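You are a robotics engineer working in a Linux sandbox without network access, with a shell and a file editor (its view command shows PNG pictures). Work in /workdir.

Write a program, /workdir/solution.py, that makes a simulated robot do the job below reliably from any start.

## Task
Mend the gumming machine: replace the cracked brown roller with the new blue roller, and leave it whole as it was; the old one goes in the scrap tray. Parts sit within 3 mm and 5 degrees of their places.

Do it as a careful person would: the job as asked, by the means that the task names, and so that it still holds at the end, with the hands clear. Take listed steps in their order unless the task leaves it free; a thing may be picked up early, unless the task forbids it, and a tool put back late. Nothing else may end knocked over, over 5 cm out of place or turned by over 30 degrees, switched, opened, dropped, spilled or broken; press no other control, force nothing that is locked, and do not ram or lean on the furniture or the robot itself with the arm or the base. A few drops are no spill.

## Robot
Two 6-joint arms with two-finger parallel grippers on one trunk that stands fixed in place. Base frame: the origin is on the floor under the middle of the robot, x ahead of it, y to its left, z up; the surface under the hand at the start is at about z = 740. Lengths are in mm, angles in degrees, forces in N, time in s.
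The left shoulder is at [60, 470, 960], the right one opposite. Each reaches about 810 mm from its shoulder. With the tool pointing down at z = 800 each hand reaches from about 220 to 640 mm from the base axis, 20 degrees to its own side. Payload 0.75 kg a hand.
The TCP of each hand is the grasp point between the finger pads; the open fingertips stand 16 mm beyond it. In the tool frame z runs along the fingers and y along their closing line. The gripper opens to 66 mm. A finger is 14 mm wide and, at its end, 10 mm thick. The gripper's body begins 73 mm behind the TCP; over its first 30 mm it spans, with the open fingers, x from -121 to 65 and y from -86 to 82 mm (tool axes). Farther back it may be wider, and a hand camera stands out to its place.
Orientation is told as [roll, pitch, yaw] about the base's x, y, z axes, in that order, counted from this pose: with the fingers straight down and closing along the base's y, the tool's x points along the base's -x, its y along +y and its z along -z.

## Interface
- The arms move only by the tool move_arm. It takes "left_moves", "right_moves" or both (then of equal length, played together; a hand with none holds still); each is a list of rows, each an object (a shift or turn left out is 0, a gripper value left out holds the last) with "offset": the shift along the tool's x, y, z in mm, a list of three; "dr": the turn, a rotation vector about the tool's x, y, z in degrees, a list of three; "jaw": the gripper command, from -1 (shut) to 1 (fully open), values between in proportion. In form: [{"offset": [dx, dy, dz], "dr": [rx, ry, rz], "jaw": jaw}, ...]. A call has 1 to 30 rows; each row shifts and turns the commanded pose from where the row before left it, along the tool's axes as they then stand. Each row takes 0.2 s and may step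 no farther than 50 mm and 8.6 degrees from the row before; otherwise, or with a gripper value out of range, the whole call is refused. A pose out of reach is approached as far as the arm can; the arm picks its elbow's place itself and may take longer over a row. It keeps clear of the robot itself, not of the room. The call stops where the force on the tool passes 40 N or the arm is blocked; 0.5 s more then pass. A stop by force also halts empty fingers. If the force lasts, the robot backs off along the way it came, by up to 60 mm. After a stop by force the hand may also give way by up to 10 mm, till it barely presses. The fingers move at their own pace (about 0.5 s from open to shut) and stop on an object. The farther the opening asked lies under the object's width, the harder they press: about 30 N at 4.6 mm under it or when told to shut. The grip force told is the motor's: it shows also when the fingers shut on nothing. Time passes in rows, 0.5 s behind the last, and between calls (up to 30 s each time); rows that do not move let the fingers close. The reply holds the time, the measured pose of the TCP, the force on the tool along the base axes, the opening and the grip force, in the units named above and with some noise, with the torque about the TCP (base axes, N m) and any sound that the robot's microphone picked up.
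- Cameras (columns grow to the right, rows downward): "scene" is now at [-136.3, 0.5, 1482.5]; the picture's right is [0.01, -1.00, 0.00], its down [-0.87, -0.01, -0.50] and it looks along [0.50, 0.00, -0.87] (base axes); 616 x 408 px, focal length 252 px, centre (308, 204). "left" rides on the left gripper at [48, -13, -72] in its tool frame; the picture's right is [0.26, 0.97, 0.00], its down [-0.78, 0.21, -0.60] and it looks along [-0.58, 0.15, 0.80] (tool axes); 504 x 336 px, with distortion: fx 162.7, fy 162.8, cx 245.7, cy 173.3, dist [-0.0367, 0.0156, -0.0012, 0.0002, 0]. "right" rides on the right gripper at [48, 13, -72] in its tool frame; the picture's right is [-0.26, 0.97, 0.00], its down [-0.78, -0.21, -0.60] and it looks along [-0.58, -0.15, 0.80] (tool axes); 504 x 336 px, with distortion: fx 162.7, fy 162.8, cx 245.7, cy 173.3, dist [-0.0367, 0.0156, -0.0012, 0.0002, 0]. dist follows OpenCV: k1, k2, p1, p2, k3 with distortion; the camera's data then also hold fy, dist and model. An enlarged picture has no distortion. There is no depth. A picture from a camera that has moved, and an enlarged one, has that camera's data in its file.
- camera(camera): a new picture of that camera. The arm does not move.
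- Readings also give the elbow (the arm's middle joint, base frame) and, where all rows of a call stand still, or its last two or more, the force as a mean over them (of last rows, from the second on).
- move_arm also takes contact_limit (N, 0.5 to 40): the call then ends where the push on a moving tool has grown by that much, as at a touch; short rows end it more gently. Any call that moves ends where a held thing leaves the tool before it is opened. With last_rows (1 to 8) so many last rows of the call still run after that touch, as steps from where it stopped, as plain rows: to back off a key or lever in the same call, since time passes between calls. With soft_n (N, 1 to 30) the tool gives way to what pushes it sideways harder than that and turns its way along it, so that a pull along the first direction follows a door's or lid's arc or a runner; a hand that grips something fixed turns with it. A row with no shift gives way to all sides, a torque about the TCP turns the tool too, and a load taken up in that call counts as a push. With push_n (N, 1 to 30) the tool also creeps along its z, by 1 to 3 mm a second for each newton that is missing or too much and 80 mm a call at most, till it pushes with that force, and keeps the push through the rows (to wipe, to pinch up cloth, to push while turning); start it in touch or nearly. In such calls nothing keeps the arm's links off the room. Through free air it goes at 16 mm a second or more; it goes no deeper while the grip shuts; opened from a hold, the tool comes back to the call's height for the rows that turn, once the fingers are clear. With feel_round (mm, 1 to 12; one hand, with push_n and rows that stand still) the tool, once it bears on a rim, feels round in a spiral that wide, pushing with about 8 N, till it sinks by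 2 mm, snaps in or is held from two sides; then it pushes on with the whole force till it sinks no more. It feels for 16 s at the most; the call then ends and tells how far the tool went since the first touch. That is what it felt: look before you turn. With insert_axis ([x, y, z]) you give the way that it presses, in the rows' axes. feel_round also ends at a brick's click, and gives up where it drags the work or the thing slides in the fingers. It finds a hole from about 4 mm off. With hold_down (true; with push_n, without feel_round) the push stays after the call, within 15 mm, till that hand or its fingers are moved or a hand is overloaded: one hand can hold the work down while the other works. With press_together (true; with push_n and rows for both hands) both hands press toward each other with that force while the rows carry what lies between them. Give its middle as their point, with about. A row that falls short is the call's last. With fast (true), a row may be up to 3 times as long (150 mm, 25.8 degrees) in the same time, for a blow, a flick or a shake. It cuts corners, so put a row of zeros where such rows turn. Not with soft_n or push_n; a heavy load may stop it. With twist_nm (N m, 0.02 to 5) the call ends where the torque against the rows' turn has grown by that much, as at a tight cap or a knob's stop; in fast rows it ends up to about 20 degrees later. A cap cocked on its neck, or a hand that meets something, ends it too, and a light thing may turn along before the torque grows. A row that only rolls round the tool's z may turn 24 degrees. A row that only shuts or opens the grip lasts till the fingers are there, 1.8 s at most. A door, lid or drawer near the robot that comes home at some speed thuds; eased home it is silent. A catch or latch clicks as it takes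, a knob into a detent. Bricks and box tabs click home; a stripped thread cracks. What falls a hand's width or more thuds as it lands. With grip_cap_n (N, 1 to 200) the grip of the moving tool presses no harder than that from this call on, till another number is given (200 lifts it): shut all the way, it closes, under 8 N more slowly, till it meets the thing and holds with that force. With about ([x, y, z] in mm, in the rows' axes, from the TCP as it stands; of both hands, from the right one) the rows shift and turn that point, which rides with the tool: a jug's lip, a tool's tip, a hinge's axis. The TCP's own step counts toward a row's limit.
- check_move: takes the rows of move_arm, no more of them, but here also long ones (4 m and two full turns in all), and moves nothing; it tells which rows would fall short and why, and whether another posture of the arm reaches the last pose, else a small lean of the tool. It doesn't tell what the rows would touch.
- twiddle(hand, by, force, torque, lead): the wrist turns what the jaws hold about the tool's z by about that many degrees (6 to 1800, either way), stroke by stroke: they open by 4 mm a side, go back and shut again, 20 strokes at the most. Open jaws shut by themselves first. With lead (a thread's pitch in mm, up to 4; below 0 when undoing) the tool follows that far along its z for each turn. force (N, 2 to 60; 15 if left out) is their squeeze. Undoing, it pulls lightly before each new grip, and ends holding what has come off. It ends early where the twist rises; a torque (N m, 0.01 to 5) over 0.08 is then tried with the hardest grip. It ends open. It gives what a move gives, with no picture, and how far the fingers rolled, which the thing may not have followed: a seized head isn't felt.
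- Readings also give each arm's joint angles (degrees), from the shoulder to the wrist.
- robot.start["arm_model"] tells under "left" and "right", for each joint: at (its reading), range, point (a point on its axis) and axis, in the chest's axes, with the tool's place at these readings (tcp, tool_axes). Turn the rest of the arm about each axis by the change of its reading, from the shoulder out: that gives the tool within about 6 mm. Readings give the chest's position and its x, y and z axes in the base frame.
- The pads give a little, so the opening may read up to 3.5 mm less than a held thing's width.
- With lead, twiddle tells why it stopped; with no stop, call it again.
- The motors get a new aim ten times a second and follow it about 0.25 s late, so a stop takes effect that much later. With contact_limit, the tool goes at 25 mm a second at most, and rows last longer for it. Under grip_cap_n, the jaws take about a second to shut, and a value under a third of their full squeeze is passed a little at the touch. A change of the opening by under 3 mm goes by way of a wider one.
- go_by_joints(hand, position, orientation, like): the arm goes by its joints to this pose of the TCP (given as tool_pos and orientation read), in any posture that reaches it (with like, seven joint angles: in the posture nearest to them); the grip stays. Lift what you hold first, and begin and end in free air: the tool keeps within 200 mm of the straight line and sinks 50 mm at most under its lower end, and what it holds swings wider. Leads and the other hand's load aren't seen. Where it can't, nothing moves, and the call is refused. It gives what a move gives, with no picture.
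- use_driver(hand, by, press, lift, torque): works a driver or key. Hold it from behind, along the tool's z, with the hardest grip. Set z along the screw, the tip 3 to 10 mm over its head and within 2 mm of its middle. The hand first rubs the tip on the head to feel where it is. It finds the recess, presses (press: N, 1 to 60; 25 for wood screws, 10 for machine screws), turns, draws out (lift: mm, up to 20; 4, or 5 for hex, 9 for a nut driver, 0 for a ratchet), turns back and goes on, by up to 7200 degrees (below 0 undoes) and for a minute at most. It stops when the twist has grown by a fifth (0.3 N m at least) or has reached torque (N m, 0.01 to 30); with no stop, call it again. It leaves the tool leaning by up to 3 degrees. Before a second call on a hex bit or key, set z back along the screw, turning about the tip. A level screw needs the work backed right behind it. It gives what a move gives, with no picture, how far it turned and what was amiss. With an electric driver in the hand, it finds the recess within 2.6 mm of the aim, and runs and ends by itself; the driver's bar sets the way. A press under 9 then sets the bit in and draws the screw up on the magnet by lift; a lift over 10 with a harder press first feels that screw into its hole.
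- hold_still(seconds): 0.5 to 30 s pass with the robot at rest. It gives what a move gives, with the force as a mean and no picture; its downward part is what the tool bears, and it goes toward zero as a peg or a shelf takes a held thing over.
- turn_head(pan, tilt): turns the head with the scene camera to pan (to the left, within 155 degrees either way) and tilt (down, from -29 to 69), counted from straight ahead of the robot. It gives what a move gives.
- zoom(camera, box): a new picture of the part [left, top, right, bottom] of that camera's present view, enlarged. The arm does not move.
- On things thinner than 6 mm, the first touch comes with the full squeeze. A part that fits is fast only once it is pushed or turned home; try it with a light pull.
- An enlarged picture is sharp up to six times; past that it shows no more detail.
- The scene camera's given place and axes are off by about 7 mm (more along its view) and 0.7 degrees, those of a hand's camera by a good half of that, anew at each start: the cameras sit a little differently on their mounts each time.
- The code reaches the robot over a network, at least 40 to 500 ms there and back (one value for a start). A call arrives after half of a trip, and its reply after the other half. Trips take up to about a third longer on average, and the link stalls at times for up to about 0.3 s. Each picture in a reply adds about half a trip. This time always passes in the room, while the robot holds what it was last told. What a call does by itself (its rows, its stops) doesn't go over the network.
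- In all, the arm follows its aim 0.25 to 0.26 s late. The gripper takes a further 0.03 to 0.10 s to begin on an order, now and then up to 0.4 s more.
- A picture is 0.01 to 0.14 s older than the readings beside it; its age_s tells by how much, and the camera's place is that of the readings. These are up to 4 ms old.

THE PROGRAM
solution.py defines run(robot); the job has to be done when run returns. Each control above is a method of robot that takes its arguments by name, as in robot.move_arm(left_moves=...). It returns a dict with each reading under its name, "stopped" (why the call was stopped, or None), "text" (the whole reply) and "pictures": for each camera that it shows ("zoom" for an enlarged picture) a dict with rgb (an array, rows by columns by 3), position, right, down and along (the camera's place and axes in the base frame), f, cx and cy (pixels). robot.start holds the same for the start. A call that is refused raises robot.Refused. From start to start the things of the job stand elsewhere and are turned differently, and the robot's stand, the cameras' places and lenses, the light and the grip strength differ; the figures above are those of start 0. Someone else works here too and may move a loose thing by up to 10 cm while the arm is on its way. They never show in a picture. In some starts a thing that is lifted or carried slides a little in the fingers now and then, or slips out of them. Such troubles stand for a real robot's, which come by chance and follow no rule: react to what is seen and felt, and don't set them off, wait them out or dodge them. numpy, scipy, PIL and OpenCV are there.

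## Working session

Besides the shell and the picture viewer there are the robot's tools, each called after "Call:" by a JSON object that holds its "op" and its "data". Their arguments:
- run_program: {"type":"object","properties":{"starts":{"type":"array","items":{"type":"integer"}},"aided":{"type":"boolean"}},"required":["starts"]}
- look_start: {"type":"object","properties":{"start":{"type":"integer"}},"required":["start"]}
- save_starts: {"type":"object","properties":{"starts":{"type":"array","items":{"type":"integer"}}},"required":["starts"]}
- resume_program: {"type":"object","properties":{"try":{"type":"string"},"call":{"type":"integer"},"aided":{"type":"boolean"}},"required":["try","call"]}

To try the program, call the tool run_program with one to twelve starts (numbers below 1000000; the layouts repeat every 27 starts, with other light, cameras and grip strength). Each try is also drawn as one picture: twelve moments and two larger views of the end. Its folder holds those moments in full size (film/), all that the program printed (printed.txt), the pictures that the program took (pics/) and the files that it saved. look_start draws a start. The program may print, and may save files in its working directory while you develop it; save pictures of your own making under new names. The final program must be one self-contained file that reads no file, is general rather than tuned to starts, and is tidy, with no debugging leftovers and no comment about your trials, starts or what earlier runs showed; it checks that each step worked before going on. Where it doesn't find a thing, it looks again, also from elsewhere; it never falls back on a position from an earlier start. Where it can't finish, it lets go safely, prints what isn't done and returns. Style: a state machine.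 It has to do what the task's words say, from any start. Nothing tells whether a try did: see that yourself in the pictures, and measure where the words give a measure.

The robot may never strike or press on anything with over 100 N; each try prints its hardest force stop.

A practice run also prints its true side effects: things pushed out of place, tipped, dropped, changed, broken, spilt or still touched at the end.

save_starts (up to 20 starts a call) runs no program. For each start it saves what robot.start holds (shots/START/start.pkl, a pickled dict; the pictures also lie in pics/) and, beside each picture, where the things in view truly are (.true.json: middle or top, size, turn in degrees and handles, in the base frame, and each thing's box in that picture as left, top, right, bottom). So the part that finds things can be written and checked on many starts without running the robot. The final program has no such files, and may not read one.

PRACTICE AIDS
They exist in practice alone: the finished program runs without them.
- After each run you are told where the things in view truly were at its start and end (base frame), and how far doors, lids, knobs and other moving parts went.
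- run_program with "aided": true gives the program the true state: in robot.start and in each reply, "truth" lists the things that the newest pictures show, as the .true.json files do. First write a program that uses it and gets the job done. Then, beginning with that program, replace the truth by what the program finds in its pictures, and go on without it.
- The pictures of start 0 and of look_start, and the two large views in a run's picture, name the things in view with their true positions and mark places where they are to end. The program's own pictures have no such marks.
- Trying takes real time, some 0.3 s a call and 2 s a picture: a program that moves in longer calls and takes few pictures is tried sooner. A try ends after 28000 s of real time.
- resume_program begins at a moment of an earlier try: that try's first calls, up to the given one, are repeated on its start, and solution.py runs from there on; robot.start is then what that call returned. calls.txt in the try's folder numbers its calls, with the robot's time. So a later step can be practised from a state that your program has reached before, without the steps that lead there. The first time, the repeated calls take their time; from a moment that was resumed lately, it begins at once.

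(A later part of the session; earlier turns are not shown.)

```bash
cd /workdir/dev; cat p7_world.py
```

```text
# ---------------------------------------------------------------- what is where

BENCH = 740.0
CELL = 2.0
CELLS = grid(np.arange(140, 800, CELL), np.arange(-660, 620, CELL), [BENCH]).reshape(330, 640, 3)
WORK_AREA = grid((220, 740), (-560, 520), [BENCH])
FINGER_VIEW = np.array([(-120, 0, 0), (40, 0, 20), (0, 50, 0), (0, -50, 0)])

# How far a thing may be from where it is thought to be, along and about its own axes.
GUESS_SPREADS = {'furniture': (6, 6, 0, 0, 0, 4), 'roller': (7, 11, 5, 5, 0, 5), 'pipe': (6, 11, 4, 5, 10, 5), 'cap': (4, 4, 0, 0, 0, 15)}
LOOSE_SPREADS = {'furniture': (3, 3, 0, 0, 0, 1.5), 'roller': (3, 3, 3, 3, 0, 2), 'pipe': (3, 3, 1, 0.5, 0, 2), 'cap': (3, 3, 0.5, 0, 0, 6)}
HELD_SPREADS = {'roller': (0.3, 2, 1.5, 2.5, 0, 0.3), 'pipe': (0.3, 2, 1.5, 2.5, 1, 0.3), 'cap': (0.4, 1.5, 1.5, 3, 0.7, 0.7)}
SEATED_SPREADS = {'roller': (0, 0, 3, 1, 0, 0), 'pipe': (0, 0.5, 3, 1, 0, 0), 'cap': (0.5, 1.5, 2.5, 2, 2, 2)}
STAYING_SPREADS = (2, 2, 0, 0, 0, 1.5)
TUMBLED_SPREADS = (3, 3, 3, 3, 8, 3)


def kind_of(name):
    return PARTS[name].kind if name in PARTS else 'furniture'


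def cell_of(points):
    index = np.rint((points[..., :2] - CELLS[0, 0, :2]) / CELL).astype(int)
    return np.clip(index[..., 0], 0, CELLS.shape[0] - 1), np.clip(index[..., 1], 0, CELLS.shape[1] - 1)


def disc(radius):
    return cv2.getStructuringElement(cv2.MORPH_ELLIPSE, (2 * int(round(radius / CELL)) + 1,) * 2)


def along_sight(eye, point, height):
    """Where a camera's line of sight to a point has a height."""
    return eye[:3, 3] + (point - eye[:3, 3]) * (np.asarray(height)[..., None] - eye[2, 3]) / (point[..., 2:] - eye[2, 3])


def rod_pose(middle, axis):
    across = unit(np.cross(axis, Z))
    return pose(middle, np.c_[across, unit(axis), np.cross(across, unit(axis))])


def rollings(name, T):
    """A rod's pose, turned about its axis in those ways that show differently."""
    return [T @ pose(R=turn(Y * roll)) for roll in ((0, -45, 45, 90) if name == 'pipe' else (0,))]


def height_map(things):
    heights = np.zeros(CELLS.shape[:2], np.float32)
    for name, T in things:
        corners, eye = apply(T, SHAPES[name].corners), T[:3, 3] + Z * 1e6
        area = tuple(slice(a, b + 1) for a, b in zip(cell_of(corners.min(0)), cell_of(corners.max(0))))
        reach = SHAPES[name].hits(apply(inv(T), eye), (CELLS[area].reshape(-1, 3) - eye) @ T[:3, :3])[0]
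        heights[area] = np.maximum(heights[area], ((1 - reach) * (eye[2] - BENCH)).reshape(heights[area].shape))
    return heights


class World:
    """Keeps the poses of the things and brings them up to date from pictures."""

    def __init__(self, robot, hands):
        self.robot, self.hands, self.poses = robot, hands, {}
        self.lens, self.scene_error, self.colour = None, np.eye(4), {}
        self.bench = self.clutter = self.fixtures = self.intact = None

    def turn_head(self, pan, tilt):
        self.robot.turn_head(pan=pan, tilt=tilt)
        self.lens = View(self.robot.camera(camera='scene')['pictures']['scene'], 'scene', 1)

    def camera(self, name):
        if name == 'scene':
            return self.lens.told @ self.scene_error
        return self.hands[name].tool @ self.hands[name].mount

    def corners(self, name):
        return apply(self.poses[name], SHAPES[name].corners)

    def seat(self, name):
        return self.poses['machine'] @ PARTS[name].seat

    def goal(self, name):
        return self.poses['tray'] @ pose(Z * (4 + PARTS[name].foot)) if name == 'brown roller' else self.seat(name)

    def holder(self):
        return next((hand for hand in self.hands.values() if hand.held), None)

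    def bodies(self, poses, tools):
        """The shapes and poses of everything known, the grippers included, and the poses of the cameras."""
        shapes, frames = {name: SHAPES[name] for name in poses}, dict(poses, scene=self.camera('scene'))
        for side, tool in tools.items():
            hand = self.hands[side]
            frames[side] = tool @ hand.mount
            for name, shape, shift in ((' +', FINGERS[1], 0.5), (' -', FINGERS[-1], -0.5), (' body', BODIES[side], 0)):
                shapes[side + name], frames[side + name] = shape, tool @ pose(Y * shift * hand.opening)
        return shapes, frames

    def now(self):
        """The tools' poses; what they hold goes with them."""
        tools = {side: hand.tool for side, hand in self.hands.items()}
        for side, hand in self.hands.items():
            if hand.held:
                self.poses[hand.held] = tools[side] @ hand.grip
        return tools

    def bench_colour(self, camera, picture):
        """The bench's colour in a picture, from the spots where nothing known covers it."""
        view, eye = View(picture, camera, 1), self.camera(camera)
        pixels = np.stack(np.meshgrid(*[np.linspace(4, n - 5, 30) for n in view.size]), -1).reshape(-1, 2)
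        rays = np.c_[(pixels - view.centre) / view.f, np.ones(len(pixels))] @ eye[:3, :3].T
        spots = eye[:3, 3] + rays * ((BENCH - eye[2, 3]) / np.minimum(rays[:, 2:], -1e-3))
        colours = sample(picture['rgb'].astype(np.float32), pixels)
        middle = self.poses['machine'][:3, 3] if 'machine' in self.poses else WORK_AREA.mean(0)
        bare = np.all(np.abs(spots - middle - (-15, 50, 0))[:, :2] < (135, 400), 1)
        if self.bench is not None:
            bare &= (self.bench[cell_of(spots)] > 0) & (self.clutter[cell_of(spots)] == 0)
        shapes, frames = self.bodies(self.poses, self.now())
        for name, shape in shapes.items():
            T = inv(frames[name])
            bare &= shape.hits(apply(T, eye[:3, 3]), rays @ T[:3, :3].T)[0] == np.inf
        known = self.colour.get(camera, self.colour.get('scene'))
        if known is not None:
            red, yellow, light = tones(colours / known)
            bare &= (np.hypot(red, yellow) < 0.3) & (light > -0.7)
        if bare.sum() < 12:
            return np.median(colours, 0) if known is None else known
        colours = colours[bare]
        self.colour[camera] = np.median(colours[colours.mean(1) >= np.percentile(colours.mean(1), 35)], 0)
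        return self.colour[camera]

    def snap(self, camera, points, margin=1.25):
        """A picture enlarged on some points."""
        lens = self.lens if camera == 'scene' else self.hands[camera].lens
        pixels = np.clip(lens.pixels(apply(inv(self.camera(camera)), points)), 0, lens.size)
        half = lens.size / 2 * np.clip(np.max(np.ptp(pixels, axis=0) * margin / lens.size), 1 / 6, 0.8)
        middle = np.clip((pixels.min(0) + pixels.max(0)) / 2, half, lens.size - half)
        reply = self.robot.zoom(camera=camera, box=[float(v) for v in (*(middle - half), *(middle + half))])
        picture = reply['pictures']['zoom']
        if camera != 'scene':
            self.hands[camera].pictured(picture)
        return View(picture, camera, self.bench_colour(camera, picture))

    def fit(self, views, loose, hand=None, fixed=(), rough=True, slack=1.5, seed=0):
        """Fits the poses of loose things (each with its spreads), and the hand's, to the views."""
        tools = self.now()
        root = np.linalg.cholesky(hand.doubt() * slack ** 2 + np.diag([0.6] * 3 + [0.2] * 3) ** 2) if hand else None
        free = {name: np.flatnonzero(spread) for name, spread in loose.items()}
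        spread = np.concatenate([np.ones(6 if hand else 0), *[np.take(loose[name], free[name]) for name in loose]])

        def place(x):
            poses, moved = dict(self.poses), dict(tools)
            if hand:
                moved[hand.side], x = bridged(tools[hand.side], root @ x[:6]), x[6:]
                if hand.held:
                    poses[hand.held] = moved[hand.side] @ hand.grip
            for name, index in free.items():
                change = np.zeros(6)
                change[index], x = x[:len(index)], x[len(index):]
                resting = kind_of(name) == 'cap' and not (hand and hand.held == name)
                poses[name] = bridged(poses[name], change) if resting else poses[name] @ step(change)
            return self.bodies(poses, moved)[1]

        fit = Fit(views, self.bodies(self.poses, tools)[0], [*loose, *fixed], place, spread, rough, seed)
        if hand:
            fit.tool = fit.frames[hand.side + ' body']
            fit.scatter = root @ np.linalg.inv(fit.information)[:6, :6] @ root.T
        return fit

    def find_mount(self, hand):
        """Measures from the fingertips in its picture where a hand's camera sits. Tells whether they showed."""
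        view = self.snap(hand.side, apply(hand.tool, grid((-14, 14), (-45, 45), (-10, 20))))
        tips = {str(side): finger_tip(side) for side in BOTH}
        frames = {str(side): pose(Y * side * hand.opening / 2) for side in BOTH}
        fit = Fit([view], tips, list(tips), lambda x: {hand.side: step(x) @ hand.told_mount, **frames}, [4, 4, 4, 0.2, 0.2, 0.2])
        if fit.score > 0.4:
            hand.mount = fit.frames[hand.side]
        return fit.score > 0.4

    def look(self, hand, loose=(), from_afar=False):
        """Measures where the hand truly is, and where the loose things named lie or how they sit in the hand.
        Returns how well the pictures bear out each thing that should show in them."""
        views = [self.snap(hand.side, apply(hand.tool, FINGER_VIEW))]
        if from_afar:
            views.append(self.snap('scene', np.vstack([self.corners('machine'), self.corners(hand.held)]), 1.1))
        spreads = {name: np.array(HELD_SPREADS[kind_of(name)] if name == hand.held else
                                  TUMBLED_SPREADS if self.tumbled(name) else LOOSE_SPREADS[kind_of(name)]) for name in loose}
        fixed = [n for n in self.poses if n not in loose and n != hand.held and (n in ('machine', 'rest') or self.in_machine(n))]
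        fits = []
        for seed, slack in enumerate((1, 1.8, 1, 3)):
            fits.append(self.fit(views, {n: s * slack for n, s in spreads.items()}, hand, fixed, True, 1.5 * slack, seed))
            fit = max(fits, key=lambda f: f.score + sum(f.support[n] for n in loose))
            if fit.score > 0.5 and all(fit.support[n] > 0.5 for n in loose):
                break
        support = {n: fit.support[n] for n in fit.fitted if fit.count[n] > 5}
        if fit.score > 0.35:
            hand.note(hand.read, fit.tool, fit.scatter)
            for name in loose:
                if support.get(name, 0) > 0.3:
                    self.poses[name] = fit.frames[name]
                    if name == hand.held:
                        hand.grip = inv(fit.tool) @ fit.frames[name]
        self.now()
        return support

    def covered(self, view, names):
        """Marks the pixels of a view that show some things."""
        covered = np.zeros(view.size[::-1], np.uint8)
        for name in names:
            for solid in SHAPES[name].solids:
                pixels = view.pixels(apply(inv(self.camera(view.camera)) @ self.poses[name], solid.corners))
                cv2.fillConvexPoly(covered, cv2.convexHull(np.rint(pixels).astype(np.int32)), 1)
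        return covered

    def guesses(self, name, view, height, count=4):
        """The likeliest few poses of a thing that lies level with its origin so high over the bench."""
        to_camera = inv(self.camera(view.camera))
        spots, yaws = CELLS[35:290:3, 50:590:3].reshape(-1, 3) + Z * height, np.arange(-90, 90, 7.5)
        spots = spots[view.inside(view.pixels(apply(to_camera, spots)))]
        scores = np.zeros((len(spots), len(yaws)))
        unexplained = 1 - self.covered(view, [other for other in self.poses if other in PARTS and other != name])
        for material, weight, shown, beside in marks(name):
            chance = cv2.GaussianBlur((likeness(material, view.rgb) * unexplained).astype(np.float32), (0, 0), 1.5)
            for i, yaw in enumerate(yaws):
                offsets = np.vstack([shown, beside]) @ (to_camera[:3, :3] @ turn(Z * yaw)).T
                pixels = view.pixels(apply(to_camera, spots)[:, None] + offsets)
                values = sample(chance, pixels)
                scores[:, i] += weight * (values[:, :len(shown)].mean(1) - values[:, len(shown):].mean(1))
        if self.fixtures is not None and name in PARTS:
            scores[self.fixtures[cell_of(along_sight(self.camera(view.camera), spots, BENCH))] > 0] = 0
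        found = []
        while len(found) < count and scores.size and scores.max() > 0.15:
            spot, yaw = np.unravel_index(np.argmax(scores), scores.shape)
            found.append(flat(*spots[spot], yaws[yaw]))
            scores[np.linalg.norm(spots - spots[spot], axis=1) < 45] = 0
        return found

    def find_machine(self):
        """Finds the machine with its parts in it. It stands level on the bench, which shows the scene camera's error."""
        names = ['machine', *(name for name in PARTS if name != 'blue roller')]
        seats = {name: PARTS[name].seat if name in PARTS else np.eye(4) for name in names}
        for guess in self.guesses('machine', self.snap('scene', WORK_AREA, 1), 0):
            view, eye = self.snap('scene', apply(guess, SHAPES['machine'].corners)), self.camera('scene')
            for seed in range(3):
                fit = Fit([view], {name: SHAPES[name] for name in names}, names,
                          lambda x: dict({name: guess @ step(x) @ seats[name] for name in names}, scene=eye),
                          [12, 8, 12, 0.8, 0.8, 4], True, seed)
                if fit.score > 0.55:
                    seen = fit.frames['machine']
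                    level = flat(*along_sight(eye, seen[:3, 3], BENCH), yaw_of(seen))
                    self.scene_error = inv(self.lens.told) @ level @ inv(seen) @ eye
                    self.poses.update({name: level @ seats[name] for name in names})
                    self.intact = view, self.camera('scene')
                    return True
        return False

    def confirm(self, name, guesses, view, spreads, least=0.5):
        """Fits one thing to a view, starting from each of some guesses. Of the results that the picture bears out,
        it keeps the one that explains the most, and tells how well it is borne out (0 if there is none)."""
        before, fits = self.poses.pop(name, None), []
        for seed, guess in itertools.product(range(2), guesses):
            if not fits or len(guesses) > 1:
                self.poses[name] = guess
                fit = self.fit([view], {name: spreads}, seed=seed)
                fits += [fit] * int(fit.support[name] > least)
        best = max(fits, key=lambda f: f.count[name] * (f.support[name] - 0.3), default=None)
        self.poses[name] = best.frames[name] if best else before
        if self.poses[name] is None:
            del self.poses[name]
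        return best.support[name] if best else 0

    def stayed(self, name, wide):
        """Whether a loose thing still shows where it was, or else is hidden."""
        fit = self.fit([wide], {name: STAYING_SPREADS}, rough=False)
        return fit.support[name] > 0.25 or fit.count[name] < 0.2 * SHAPES[name].length.sum() / 25

    def relocate(self, name, wide, handled):
        """Brings a loose thing's pose up to date: it is sought where it was, and then all over a wide view.
        One that was just handled gets a close look in any case."""
        if name in self.poses:
            last = [self.poses[name]]
            if not handled and self.confirm(name, last, wide, STAYING_SPREADS, 0.45):
                return True
            close = self.snap(wide.camera, self.corners(name), 1.4)
            if any(self.confirm(name, last, close, np.multiply(STAYING_SPREADS, slack)) for slack in (1, 3)):
                return True
            del self.poses[name]
        return self.find(name, wide)

    def stances(self, name, guess, eye):
        """Poses of a part that show about as the guess would: a cap on each of its faces, a rod sloping to or from the eye."""
        line = along_sight(eye, guess[:3, 3], BENCH + np.arange(10, 160, 2.0))
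        if kind_of(name) == 'cap':
            over = line[:, 2] - BENCH - height_map(self.poses.items())[cell_of(line)]
            faces = [(12, turn(X * quarter)) for quarter in (0, 90, 180, 270)]
            faces += [(19, turn(Z * yaw) @ turn(Y * 90)) for yaw in range(0, 360, 45)]
            poses = [pose(spot - Z * (gap - foot), guess[:3, :3] @ R) for foot, R in faces
                     for spot, gap in zip(line, over) if -0.5 <= gap - foot < 1.5]
        else:
            away = unit(np.cross(guess[:3, 1], np.cross(line[0] - line[1], guess[:3, 1])))
            poses = [guess, *(rod_pose(line[30], guess[:3, 1] + slope * away) for slope in (-0.8, -0.4, 0, 0.4, 0.8))]
            poses = [rolled for T in poses for rolled in rollings(name, T)]
        return poses + [self.seat(name)] * int(np.linalg.norm(line - self.seat(name)[:3, 3], axis=1).min() < 25)

    def find(self, name, wide):
        """Looks for a thing all over a wide view, and at the likely places closely."""
        kind, eye = kind_of(name), self.camera(wide.camera)
        for guess in self.guesses(name, wide, {'furniture': 0, 'roller': 22, 'pipe': 9, 'cap': 12}[kind]):
            close = self.snap(wide.camera, apply(guess, SHAPES[name].corners), 1.4)
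            support = self.confirm(name, self.stances(name, guess, eye) if name in PARTS else [guess], close, GUESS_SPREADS[kind])
            if support and kind in ('roller', 'pipe') and not self.seated(name):
                for trust, least in ((0, support - 0.12), (0.6, 0.4)):
                    borne = rollings(name, self.borne(name, eye, trust))
                    if self.confirm(name, borne, close, (2, 2, 1, 0.5, 10 * (kind == 'pipe'), 1), least):
                        break
                T = self.poses[name]
                if T[2, 2] > 0.95 and abs(T[2, 1]) < 0.02:
                    self.poses[name] = flat(*T[:3, 3], yaw_of(T))
            if support:
                return True
        return False

    def end_play(self, name, view):
        """Measures, if its ends show, how far along its axis a seated roller lies from where the intact machine had its own."""
        seat, shifts = self.seat(name), np.arange(-5, 5.1, 0.25)

        def ends(view, eye, shifts):
            down = unit(np.cross(seat[:3, 3] - eye[:3, 3], seat[:3, 1]))
            along = np.outer(BOTH, np.arange(81, 93.6, 0.5)) + np.reshape(shifts, (-1, 1, 1))
            points = seat[:3, 3] + along[..., None, None] * seat[:3, 1] - np.arange(9)[:, None] * down * np.sign(down[2])
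            light = sample(np.log(view.rgb.mean(2) + 0.2), view.pixels(apply(inv(eye), points)))
            return unit(np.diff(light, axis=2).reshape(len(along), 2, -1))
        match = np.sum(ends(*self.intact, [0]) * ends(view, self.camera('scene'), shifts), 2).mean(1)
        if match.max() > 0.35:
            self.poses[name] = shifted(self.poses[name], Y * (seat[1, 3] + shifts[np.argmax(match)] - self.poses[name][1, 3]))

    def inspect(self, name, view):
        """Measures whether a part that was just put into the machine is down in its seat. Tells whether it shows at all."""
        down = self.fit([view], {name: (0.3, 1, 0.5, 0, 0, 0)}, rough=False)
        free = self.fit([view], {name: SEATED_SPREADS[kind_of(name)]})
        if free.frames[name][2, 3] > self.poses[name][2, 3] + 1 and free.support[name] > max(down.support[name] + 0.1, 0.4):
            self.poses[name] = free.frames[name]
        return max(down.support[name], free.support[name]) > 0.3

    def borne(self, name, eye, trust):
        """One picture leaves a rod's ends free along the lines of sight. This gives the pose in which both halves bear
        on what lies under them. A degree off the axis that was seen counts as much as a gap of `trust` mm."""
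        heights = height_map(thing for thing in self.poses.items() if thing[0] != name)
        ends = [along_sight(eye, apply(self.poses[name], Y * 112 * end), BENCH + np.arange(6, 210, 1.5)) for end in BOTH]
        first, second = np.reshape(np.broadcast_arrays(ends[0][:, None], ends[1]), (2, -1, 3))
        stretch = np.abs(np.linalg.norm(first - second, axis=1) - 224)
        near = stretch < max(6, stretch.min() + 1)
        middle, axis, stretch = (first + second)[near] / 2, unit(first - second)[near], stretch[near]
        ys, share = np.linspace(-112, 112, 58), np.array([-0.8, -0.45, 0, 0.45, 0.8])
        radius = np.where(np.abs(ys) < 90, PARTS[name].foot, 8.5)[:, None, None]
        belly = (middle[:, None, None] + axis[:, None, None] * ys[:, None, None] + radius
                 * (unit(np.cross(axis, Z))[:, None, None] * share[:, None] - Z * np.sqrt(1 - share[:, None] ** 2)))
        gaps = (belly[..., 2] - BENCH - heights[cell_of(belly)]).reshape(len(middle), 2, -1).min(2)
        turned = np.degrees(np.linalg.norm(axis - self.poses[name][:3, 1], axis=1))
        best = np.argmin(np.abs(gaps).sum(1) + 0.7 * stretch + 3 * np.abs(axis[:, 2]) + trust * turned)
        return rod_pose(middle[best], axis[best])

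    def map_bench(self, wide):
        """Maps the bench's top, and what stands on it that is none of the things known."""
        smooth = cv2.GaussianBlur(wide.rgb, (0, 0), 1.0)
        red, yellow, light = tones(smooth)
        slope = np.linalg.norm(np.gradient(np.log(smooth + 0.03), axis=(0, 1)), axis=0).max(2)
        plain = (np.hypot(red, yellow) < 0.16) & (light > -0.6) & (light < 0.3) & (slope < 0.03)
        pixels = wide.pixels(apply(inv(self.camera('scene')), CELLS))
        plain, covered = [((sample(mask.astype(np.float32), pixels) > 0.5) & wide.inside(pixels)).astype(np.uint8)
                          for mask in (plain, self.covered(wide, self.poses))]
        labels = ndimage.label(cv2.morphologyEx(plain & ~covered, cv2.MORPH_OPEN, disc(4)))[0]
        by_machine = labels[cell_of(apply(self.poses['machine'], grid((-80, -70, 0, 160), np.arange(-170, 171, 10), [0])))]
        bare = np.isin(labels, by_machine[by_machine > 0]).astype(np.uint8)
        if not bare.any():
            raise Setback("the bench doesn't show")
        bench = cv2.fillConvexPoly(np.zeros_like(bare), cv2.convexHull(cv2.findNonZero(bare)), 1)
        self.bench = bench if self.bench is None else self.bench | bench
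        strange = cv2.morphologyEx(1 - (bare | plain & self.bench | cv2.dilate(covered, disc(12))), cv2.MORPH_OPEN, disc(7))
        behind = CELLS[..., 0] > self.poses['machine'][0, 3] + 70
        tall = cv2.morphologyEx((1 - (bare | cv2.dilate(covered, disc(12)))) * behind, cv2.MORPH_OPEN, np.ones((80, 25), np.uint8))
        self.clutter = np.maximum(30.0 * (strange & (cv2.erode(self.bench, disc(8)) | behind)), 270.0 * tall).astype(np.float32)
        if self.fixtures is None:
            self.fixtures = cv2.dilate(cv2.morphologyEx(strange, cv2.MORPH_CLOSE, disc(25)), disc(10))

    def avoid(self, place):
        """Keeps a place free of parts till the bench is mapped anew."""
        self.clutter[np.linalg.norm(CELLS[..., :2] - place[:2, 3], axis=2) < 25] = 30

    def in_machine(self, name):
        """Whether a part lies in or on the machine, if only with one end."""
        if name not in self.poses:
            return False
        along = np.outer((0, -0.9, -0.5, 0.5, 0.9), Y * SHAPES[name].corners[:, 1].max())
        x, y, z = apply(inv(self.poses['machine']) @ self.poses[name], along).T
        return bool(np.any((np.abs(x) < 45) & (np.abs(y) < 125) & (z > (15, 45, 45, 45, 45))))

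    def seated(self, name):
        """Whether a part is in its seat, or nearly."""
        return name in PARTS and name in self.poses and np.linalg.norm(self.poses[name][:3, 3] - self.seat(name)[:3, 3]) < 5

    def tumbled(self, name):
        """Whether a part that isn't round lies on none of its broad faces."""
        up = np.abs(self.poses[name][2, :3])
        return {'pipe': up[2], 'cap': up.max()}.get(kind_of(name), 1) < 0.995

    def loose(self):
        """The things that are neither in their seats nor in a hand."""
        return [name for name in ('tray', 'rest', *PARTS)
                if not self.seated(name) and all(hand.held != name for hand in self.hands.values())]

    def lies_on(self, T, name):
        """Whether a place is over the tray or the rest."""
        return name in self.poses and bool(np.all(np.abs(apply(inv(self.poses[name]), T[:3, 3])[:2]) < SHAPES[name].corners.max(0)[:2]))

    def covers(self, other, name):
        """Whether one part has to be out of the machine before another can get to its goal."""
        if other not in PARTS or other == name or not self.in_machine(other):
            return False
        if name == 'brown roller':
            return self.in_machine(name) and self.poses[other][2, 3] > self.poses[name][2, 3]
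        return other == 'brown roller' or PARTS[other].seat[2, 3] > PARTS[name].seat[2, 3]

    def done(self, name):
        """Whether a part lies where the job wants it."""
        if name not in self.poses or 'tray' not in self.poses or self.holder() and self.holder().held == name:
            return False
        if name == 'brown roller':
            return bool(np.all(np.abs(apply(inv(self.poses['tray']) @ self.poses[name], [Y * 115, Y * -115])) < (62, 142, 32)))
        T = inv(self.seat(name)) @ self.poses[name]
        straight = np.abs(T[1, 1]) if kind_of(name) == 'roller' else min(abs(T[0, 0]), abs(T[1, 1]), T[2, 2])
        return np.linalg.norm(T[:3, 3]) < 2.6 and straight > np.cos(np.radians(4))

    def next_part(self):
        return next((name for name in PARTS if not self.done(name)), None)
```

```bash
cd /workdir/dev; cat p8_plan.py p6_hand.py
```

```text
# ---------------------------------------------------------------- choosing hands, grips and places

CRUISE = BENCH + 190        # the tool's height when it goes across
MARGINS = (2, 4, 8, 12, 16)
LOOKING_WIDTH = 50          # the least opening at which a hand's camera sees enough between the fingers

# The hand takes the part, turned by `taken`, with the tool at `grip` on it, and brings it to `place`.
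# Its fingers come and go at `opening`.
Move = namedtuple('Move', 'cost name hand grip taken place opening')


def cruising(tools):
    return shifted(tools, Z * np.maximum(CRUISE - tools[..., 2, 3:], 0))


def backed_off(tool, distance):
    """A pose so far from a grip on the way by which the open fingers come and go."""
    return shifted(tool, unit(Z - tool[:3, 1] * tool[2, 1]) * distance)


def grip_on(lean, slide, dip):
    """The tool's pose on a part: closing along the part's x, leaning along its y, the fingertips so far past its middle."""
    R = turn(X * lean) @ turn(Z * 90) @ POINTING_DOWN
    return pose((0, slide - (R @ (3, 0, 8))[1], -dip - min((R @ (x, 0, 15.7))[2] for x in (-2, 8))), R)


def grips_for(name, tight):
    """The grips on a part, their costs, and the turns that leave the part the same."""
    part, leans = PARTS[name], (-16, -8, 0, 8, 16, 23, 30, 37, 44)
    flips = [pose(R=turn(Z * flip)) for flip in (0, 180)]
    on_edge = (-64, 64) if tight and part.kind == 'pipe' else ()
    rolls = [pose(R=turn(Y * roll)) @ flip for roll in (0, -12, 12, -24, 24, *on_edge) for flip in flips]
    if part.kind == 'cap':
        grips = [(pose(Z * 4, turn(Z * across) @ turn(X * quarter)) @ flip @ grip_on(lean, 0, 2.5), across / 30)
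                 for across in (0, 90)[:1 + tight] for quarter in (0, 90, 180, 270) for lean in (-34, -25, *leans) for flip in flips]
    else:
        slides = (0, 12, 25, 40, 55, 70)[:4 + tight * (2 if part.kind == 'pipe' else 1)]
        dips = ((6.5, 4) if part.kind == 'pipe' else (16, 11, 5))[:None if tight else -1]
        grips = [(grip_on(lean, slide, dip), (slide / 30) ** 2 * (part.weight + 0.5) + 0.25 * (dips[0] - dip))
                 for lean in leans for slide in np.unique(np.outer(BOTH, slides)) for dip in dips]
    if part.kind == 'pipe':
        grips = [(roll @ grip, cost) for grip, cost in grips for roll in rolls]
    return *map(np.array, zip(*grips)), np.array(rolls if part.kind == 'roller' else [np.eye(4)])


def gripper_points(hand, name, opening):
    """Points on the fingertips, on the rest of the fingers and on the gripper's body, as it opens and shuts on a part."""
    def fingers(z, x0, x1, inner, outer, count):
        return grid((x0, x1), np.outer(BOTH, np.linspace(PARTS[name].width / 2 + inner, opening / 2 + outer, count)).ravel(), [z])
    tips = np.vstack([fingers(15.7, -2, 8, 0, 4, 2), fingers(2, -7, 11, 0, 10, 3)])
    shanks = np.vstack([fingers(-14, -13, 14, 3, 15, 3), fingers(-34, -17, 18, 6, 26, 4), fingers(-54, -22, 22, 9, 39, 5)])
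    body = np.vstack([grid((-28, -9, 9, 28), np.linspace(-86, 86, 11), [-73]), grid((-28, 28), (-86, 0, 86), [-102]),
                      grid(np.linspace(-121, -45, 6), (-24, -8, 8, 24), [-80]), grid([-121], (-24, 24), [-135]),
                      grid((42, 66), hand.sign * 13 + np.array([-11, 11]), (-68, -90)), grid((-35, 35), (-35, 35), (-150, -220))])
    return tips, shanks, body


class Planner:
    """Finds ways to move one part among the other things, which are mapped as heights over the bench.
    It leaves room for the moves booked for other parts, and can reckon without one of the things.
    Where room is tight, it opens the fingers less, comes nearer to things and makes do with worse grips."""

    def __init__(self, world, name, booked, without=None, tight=False):
        self.world, self.name, self.hands = world, name, list(world.hands.values())
        self.opening, self.clearances = PARTS[name].width + (9 if tight else 20), (1.5, 1.5, 3.5) if tight else (3.5, 3.5, 6)
        self.others, self.earlier = [move for other, move in booked.items() if move and other != name], booked.get(name)
        things = [(other, T) for other, T in world.poses.items() if other not in (name, without) and not world.covers(other, name)]
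        self.heights = np.maximum(world.clutter, height_map(things + [(move.name, move.place) for move in self.others]))
        self.widened = np.stack([cv2.dilate(self.heights, disc(margin)) for margin in MARGINS], -1)
        self.grips, grip_costs, self.turns = grips_for(name, tight)
        holder = world.holder()
        if holder and holder.held == name:
            self.grips, grip_costs = np.vstack([self.grips, [inv(holder.grip)]]), np.r_[grip_costs, np.inf]
            self.taking = np.full((2, len(self.turns), len(self.grips)), np.inf)
            self.taking[self.hands.index(holder), 0, -1] = 0
        else:
            self.taking = np.array([self.costs(hand, world.poses[name][None])[0] for hand in self.hands]) + grip_costs
        self.finishing = np.array([self.costs(hand, world.goal(name)[None])[0].min(0) for hand in self.hands]) + grip_costs

    def crowding(self, hand, tools):
        """For each pose: how near the gripper comes to other things (inf if too near). Fingertips may graze the bench."""
        cost = np.zeros(len(tools))
        for points, raised, least, ample in zip(gripper_points(hand, self.name, self.opening), (4, 0, 0), self.clearances, (10, 12, 16)):
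            alive = np.isfinite(cost)
            placed = points @ tools[alive, :3, :3].transpose(0, 2, 1) + tools[alive, None, :3, 3] + Z * raised
            room = np.minimum(placed[..., 2:] - BENCH - self.widened[cell_of(placed)], MARGINS).max(2).min(1)
            cost[alive] += np.where(room < least, np.inf, 5 * ramp(room, ample, least) ** 2)
        return cost

    def costs(self, hand, poses, wanted=True):
        """The cost of each pose of the part, turn of it and wanted grip on it."""
        tools = poses[:, None, None] @ self.turns[:, None] @ self.grips
        tried = wanted & (tools[..., 2, 2] < -0.62) & (np.linalg.norm(hand.wrist(tools), axis=-1) < 620)
        costs, tools = np.full(tried.shape, np.inf), tools[tried]
        lean, roll = np.degrees(np.arcsin(np.clip(tools[:, 2, :2].T, -1, 1)))
        cost = 0.02 * np.abs(lean + 8) + 0.07 * np.abs(roll) + np.maximum(hand.strain(tools), 0.5 * hand.strain(cruising(tools)))
        cost[np.isfinite(cost)] += self.crowding(hand, tools[np.isfinite(cost)])
        costs[tried] = cost
        return costs

    def cheapest(self, places, onward):
        """The best move to one of the places, each given with its cost and the cheapest first, or None.
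        With onward, the place must allow for a second move to the part's goal."""
        first, second = self.taking.min(1), self.finishing
        best, least = Move(np.inf, *[None] * 6), first.min() + (0.5 * second.min() if onward else 0)
        for at in range(0, len(places), 16):
            costs, poses = map(np.array, zip(*places[at:at + 16]))
            if costs[0] + least + 0.8 >= best.cost:
                break
            there = np.array([self.costs(hand, poses, np.isfinite(first[h]) | np.isfinite(second[h])) for h, hand in enumerate(self.hands)])
            if onward:
                costs = costs + 0.5 * (there + second[:, None, None]).min((0, 2, 3))
            total = there + first[:, None, None] + costs[:, None, None]
            h, place, turned, grip = np.unravel_index(np.argmin(total), total.shape)
            if total.min() < best.cost:
                best = Move(total.min(), self.name, self.hands[h], self.grips[grip], self.turns[np.argmin(self.taking[h, :, grip])],
                            poses[place] @ self.turns[turned], self.opening)
        return best if best.hand else None

    def headroom(self):
        """For each cell: how high a thing may stand there without being in the way of the booked moves."""
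        headroom = np.full(self.heights.shape, 1000, np.float32)
        for move in self.others:
            for T in (self.world.poses[move.name] @ move.taken, move.place):
                points = apply(T @ move.grip, np.vstack(gripper_points(move.hand, move.name, move.opening)))
                np.minimum.at(headroom, cell_of(points), points[:, 2] - BENCH - 10)
        return cv2.erode(headroom, disc(8))

    def spots(self):
        """Places to lay the part down for a while, each with its cost, the cheapest first."""
        part, world, headroom = PARTS[self.name], self.world, self.headroom()
        half = SHAPES[self.name].corners.max(0)
        outline = grid((-half[0], half[0]), np.linspace(-half[1], half[1], 3 + int(half[1] // 10)), [0])
        space = CELL * np.minimum(ndimage.distance_transform_edt((self.heights == 0) & (headroom > 2 * part.foot)),
                                  ndimage.distance_transform_edt(world.bench) * 0.6)
        middles = apply(world.poses['machine'], grid(np.arange(-210, 40, 10), np.arange(-360, 361, 15), [part.foot]))
        for costs in (self.taking, self.finishing):
            reaches = [np.linalg.norm(middles - hand.shoulder, axis=1) for hand, cost in zip(self.hands, costs) if np.isfinite(cost).any()]
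            middles = middles[np.min(reaches + [np.full(len(middles), np.inf)], 0) < 740]
        spots = []
        for yaw in np.arange(-90, 90, 30 if part.kind == 'cap' else 10):
            margins = space[cell_of(middles[:, None] + outline @ turn(Z * yaw).T)].min(1)
            costs = 5 * ramp(margins, 28, 6) ** 2 + 0.01 * abs(yaw) + 0.004 * np.abs(middles[:, 1] - world.poses['machine'][1, 3])
            spots += [(cost + 6 * (part.kind == 'roller'), *middle, yaw) for cost, middle in zip(costs[margins > 6], middles[margins > 6])]
        spots.sort()
        kept = set((np.linspace(0, 1, 240) ** 2 * len(spots)).astype(int))
        booked = (*self.earlier.place[:2, 3], yaw_of(self.earlier.place)) if self.earlier else (0, 0, 0)
        spots = [(cost, flat(x, y, z, yaw)) for i, (cost, x, y, z, yaw) in enumerate(spots)
                 if i in kept or np.hypot(x - booked[0], y - booked[1]) < 20 and abs(wrap(yaw - booked[2], 180)) < 1]
        if part.kind == 'cap':
            spots += [(cost + 10, T @ pose(R=turn(X * side * 90))) for cost, T in spots[::4] for side in BOTH]
        if part.kind == 'pipe' and abs(world.poses[self.name][2, 0]) > 0.7:
            spots += [(cost + 10, T @ pose(Z * 7, turn(Y * side * 40))) for cost, T in spots[::4] for side in BOTH]
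        if part.kind == 'roller' and 'rest' in world.poses:
            for x in NOTCHES:
                T = world.poses['rest'] @ pose((x, 0, 3 + 1.5 * part.foot))
                under = cell_of(apply(T, outline))
                if self.widened[under][:, 2].max() < 23 and headroom[under].min() > 3 + 2.5 * part.foot:
                    spots.append((0.0, T))
        return sorted(spots, key=lambda spot: spot[0])

    def straight(self):
        return self.cheapest([(0.0, self.world.goal(self.name))], False)

    def aside(self):
        return self.cheapest(self.spots(), True)


def attempt(world, name, to_goal, booked, without=None, tight=False):
    planner = Planner(world, name, booked, without, tight)
    return to_goal and planner.straight() or planner.aside()


def share_out(world, name, booked):
    """Books a move for each part that has one to come; the part named is to be laid aside. If the bookings so far
    leave one without room, the rods get first choice in every order, and the best outcome is kept."""
    task = world.next_part()
    aside = [part for part in PARTS if part == name or world.covers(part, task)]
    parts = [part for part in PARTS if part in aside or not world.done(part)]

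    def book(order, booked):
        booked = {part: move for part, move in booked.items() if part in parts}
        for part in order:
            booked[part] = attempt(world, part, part not in aside, booked)
        return booked

    def total(booked):
        return sum(move.cost ** 1.5 if move else 500 for move in booked.values())

    options = [book(parts, booked)] if booked else []
    if not options or not all(options[0].values()):
        first = book([part for part in parts if part == 'brown roller'], {})
        rods = [part for part in parts if part not in first and kind_of(part) != 'cap']
        options.append(book(parts, min((book(order, first) for order in itertools.permutations(rods)), key=total)))
    return min(options, key=total)


def plan(world, name, to_goal, booked):
    """The next move to get a part to its goal, or else out of the way, or None. The moves to come are kept in `booked`.
    A neighbour that leaves no room is moved first."""
    move = to_goal and Planner(world, name, {}).straight()
    if not move:
        shared = share_out(world, name, booked)
        booked.clear()
        booked.update(shared)
        move = booked[name]
    neighbours = [part for part in world.loose() if part in PARTS and part != name and not world.done(part) and not world.holder()]
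    for tight in (False, True):
        move = move or attempt(world, name, to_goal, {}, None, tight)
        for other in neighbours:
            wanted = not move and attempt(world, name, to_goal, {}, other, tight)
            move = move or wanted and attempt(world, other, False, {name: wanted}, None, tight)
    if move:
        booked.pop(move.name, None)
    return move or None


class Hand(Drive):
    """An arm with what its camera has shown of where the fingers truly are."""

    # Spreads of the joints' zero errors, of the tool's shift and turn on the wrist and of the shoulder's place,
    FAULTS = np.array([2, 2.5, 3.5, 5, 3.5, 3.5, 2, 2, 2.5, 0.6, 0.6, 0.6, 7, 7, 3])
    LOCAL = np.diag([1.2, 1.2, 1.2, 0.3, 0.3, 0.3]) ** 2      # and of what these leave unexplained.

    def __init__(self, robot, side):
        super().__init__(robot, side)
        self.lens = View(robot.start['pictures'][side], side, 1)
        self.mount = self.told_mount = inv(self.read) @ self.lens.told
        self.held, self.grip, self.loads, self.calibrated = None, None, 0, False
        self.faults, self.sightings = np.zeros(len(self.FAULTS)), []
        typical = pose((430, -self.sign * 150, 900), POINTING_DOWN)
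        self.note(typical, typical, np.diag([10, 10, 10, 30, 30, 30]) ** 2.0)

    def load(self, name, grip):
        """Takes up that the hand holds a part, with this pose in the tool's frame, or nothing."""
        self.held, self.grip, self.loads = name, grip, self.loads + 1
        self.lift = self.weight()

    def weight(self):
        return PARTS[self.held].weight if self.held else 0.0

    def holds(self, name, grip):
        """Whether the shut fingers stand as far apart as a part is wide at a grip."""
        return abs(self.opening + 1 - width_at(name, grip)) < 4.5

    def let_go(self, opening):
        self.lift = 0.0
        self.relax()
        self.send([self.aim], opening)
        self.load(None, None)

    def pictured(self, picture):
        """A picture's camera data tell how the motors read when it was taken."""
        self.read = View(picture, self.side, 1).told @ inv(self.told_mount)

    def modelled(self, q, faults):
        x = faults * self.FAULTS
        return shifted(self.forward(q + x[:6]) @ step(x[6:12]), x[12:])

    def slopes(self, q):
        base = self.modelled(q, self.faults)
        return np.array([gap(base, self.modelled(q, self.faults + d)) for d in np.eye(len(self.faults)) * 0.01]).T * 100

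    def likeness(self, q, load):
        """How far the unexplained error at these joint angles goes with that at each sighting."""
        apart = np.sum((np.array([s[0] for s in self.sightings]) - q) ** 2, 1)
        same = np.array([s[1] == load for s in self.sightings])
        return np.exp(-apart / 1250) * (0.8 + 0.2 * same) + 0.15 * np.exp(-apart / 18) * same

    def note(self, read, true, scatter):
        """Takes up that the tool was seen at the true pose while the motors read the other."""
        self.sightings = self.sightings[:1] + self.sightings[1:][-29:]
        self.sightings.append((self.joints(read), self.loads, true, scatter + np.diag([0.25] * 3 + [0.07] * 3) ** 2))
        rest = np.kron([self.likeness(*s[:2]) for s in self.sightings], self.LOCAL)
        rest += linalg.block_diag(*[s[3] for s in self.sightings])
        for _ in range(3 if len(self.sightings) < 5 else 1):
            self.table = np.vstack([self.slopes(s[0]) for s in self.sightings])
            misses = np.concatenate([gap(self.modelled(s[0], self.faults), s[2]) for s in self.sightings])
            self.inverse = np.linalg.inv(self.table @ self.table.T + rest)
            self.weights = self.inverse @ (misses + self.table @ self.faults)
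            self.faults = self.table.T @ self.weights

    def truly(self, q):
        local = self.LOCAL @ (self.likeness(q, self.loads) @ self.weights.reshape(-1, 6))
        return bridged(self.modelled(q, self.faults), local)

    @property
    def tool(self):
        return self.truly(self.joints(self.read))

    def doubt(self):
        """The scatter of the tool's true pose."""
        q = self.joints(self.read)
        slopes = self.slopes(q)
        link = slopes @ self.table.T + np.kron(self.likeness(q, self.loads), self.LOCAL)
        return slopes @ slopes.T + 1.15 * self.LOCAL - link @ self.inverse @ link.T

    def joints_for(self, true):
        """The readings at which the tool truly has a pose, or comes nearest to it."""
        x = self.faults * self.FAULTS
        goal = true
        for _ in range(3):
            bare = shifted(goal, -x[12:]) @ inv(step(x[6:12]))
            q = self.joints(self.within_reach(bare, 604)) - x[:6]
            goal = bridged(true, gap(self.truly(q), self.modelled(q, self.faults)))
        return q

    def as_read(self, true):
        return self.forward(self.joints_for(true))

    def strain(self, tools):
        """For each true pose: how near it takes the joints to their limits (inf beyond them)."""
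        x = self.faults * self.FAULTS
        bare = shifted(tools, -x[12:]) @ inv(step(x[6:12]))
        _, shoulder, elbow, roll, pitch, spin = np.moveaxis(self.joints(bare) - x[:6], -1, 0)
        beyond = (np.linalg.norm(self.wrist(bare), axis=-1) > 601) | (elbow < 30) | (elbow > 160) | (shoulder > 67.5)
        beyond |= (pitch < 20) | (pitch > 120) | (np.abs(roll) > 100) | (np.abs(spin) > 165)
        return np.where(beyond, np.inf, 3 * ramp(elbow, 58, 30) ** 2 + 2 * ramp(pitch, 40, 20) + ramp(np.abs(spin), 120, 165))

    def go(self, *path, pace=35.0, opening=None):
        """Moves the true tool along straight lines through the poses."""
        reads, last = [], self.tool
        for goal in path:
            count = rows_for(last, goal, 70, 25)
            reads += [self.as_read(between(last, goal, (i + 1) / count)) for i in range(count)]
            last = goal
        self.run(reads, pace, opening)

    def go_exactly(self, goal, within=1.2, tries=4):
        if np.linalg.norm(self.miss(self.as_read(goal))) > 4:
            self.go(goal, pace=12)
        self.settle(self.as_read(goal), within, tries)

    def swing(self, start, goal):
        """The poses from one pose to another, turning about the vertical the way round that the wrist allows."""
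        change, M = self.joints(goal) - self.joints(start), goal[:3, :3] @ start[:3, :3].T
        near = self.sign * (change[0] - change[5])
        yaw = near + wrap(np.degrees(np.arctan2(M[1, 0] - M[0, 1], M[0, 0] + M[1, 1])) - near)
        unturned = pose(goal[:3, 3], turn(Z * -yaw) @ goal[:3, :3])
        shares = np.linspace(0, 1, 2 + int(abs(yaw) // 20))[1:]
        return [bridged(between(start, unturned, share), np.r_[0, 0, 0, Z * yaw * share]) for share in shares]

    def creep(self, goal, most, stride=6.0, until=None):
        """Goes straight up or down to a pose in strides. Against what resists it leans along the vertical alone,
        by `most` newtons at the most. Tells whether it got there, or heard the sound `until`."""
        way, push = np.sign(goal[2, 3] - self.tool[2, 3]), 0.0
        try:
            for _ in range(80):
                left = (goal[2, 3] - self.tool[2, 3]) * way
                if left < 1 or until and self.has_heard(until):
                    return True
                if push > most:
                    break
                ahead = shifted(goal, -Z * way * max(left - stride, 0))
                self.lift = self.weight() + way * push
                self.nudge(self.as_read(ahead), 0.9, 0)
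                short = (ahead[2, 3] - self.tool[2, 3]) * way
                push = push * (0.6 if short < 0.4 * stride else 1) + np.clip(0.4 * (short - 0.1 * stride), -3, 2.5)
            return False
        finally:
            self.lift = self.weight()

    def draw_up(self, goal):
        """Lifts straight up. If the load jams, the arm eases off and begins anew. Tells whether it got there."""
        for most in (8, 10, 12, 16):
            if self.creep(goal, most):
                return True
            self.relax()
        return False
```

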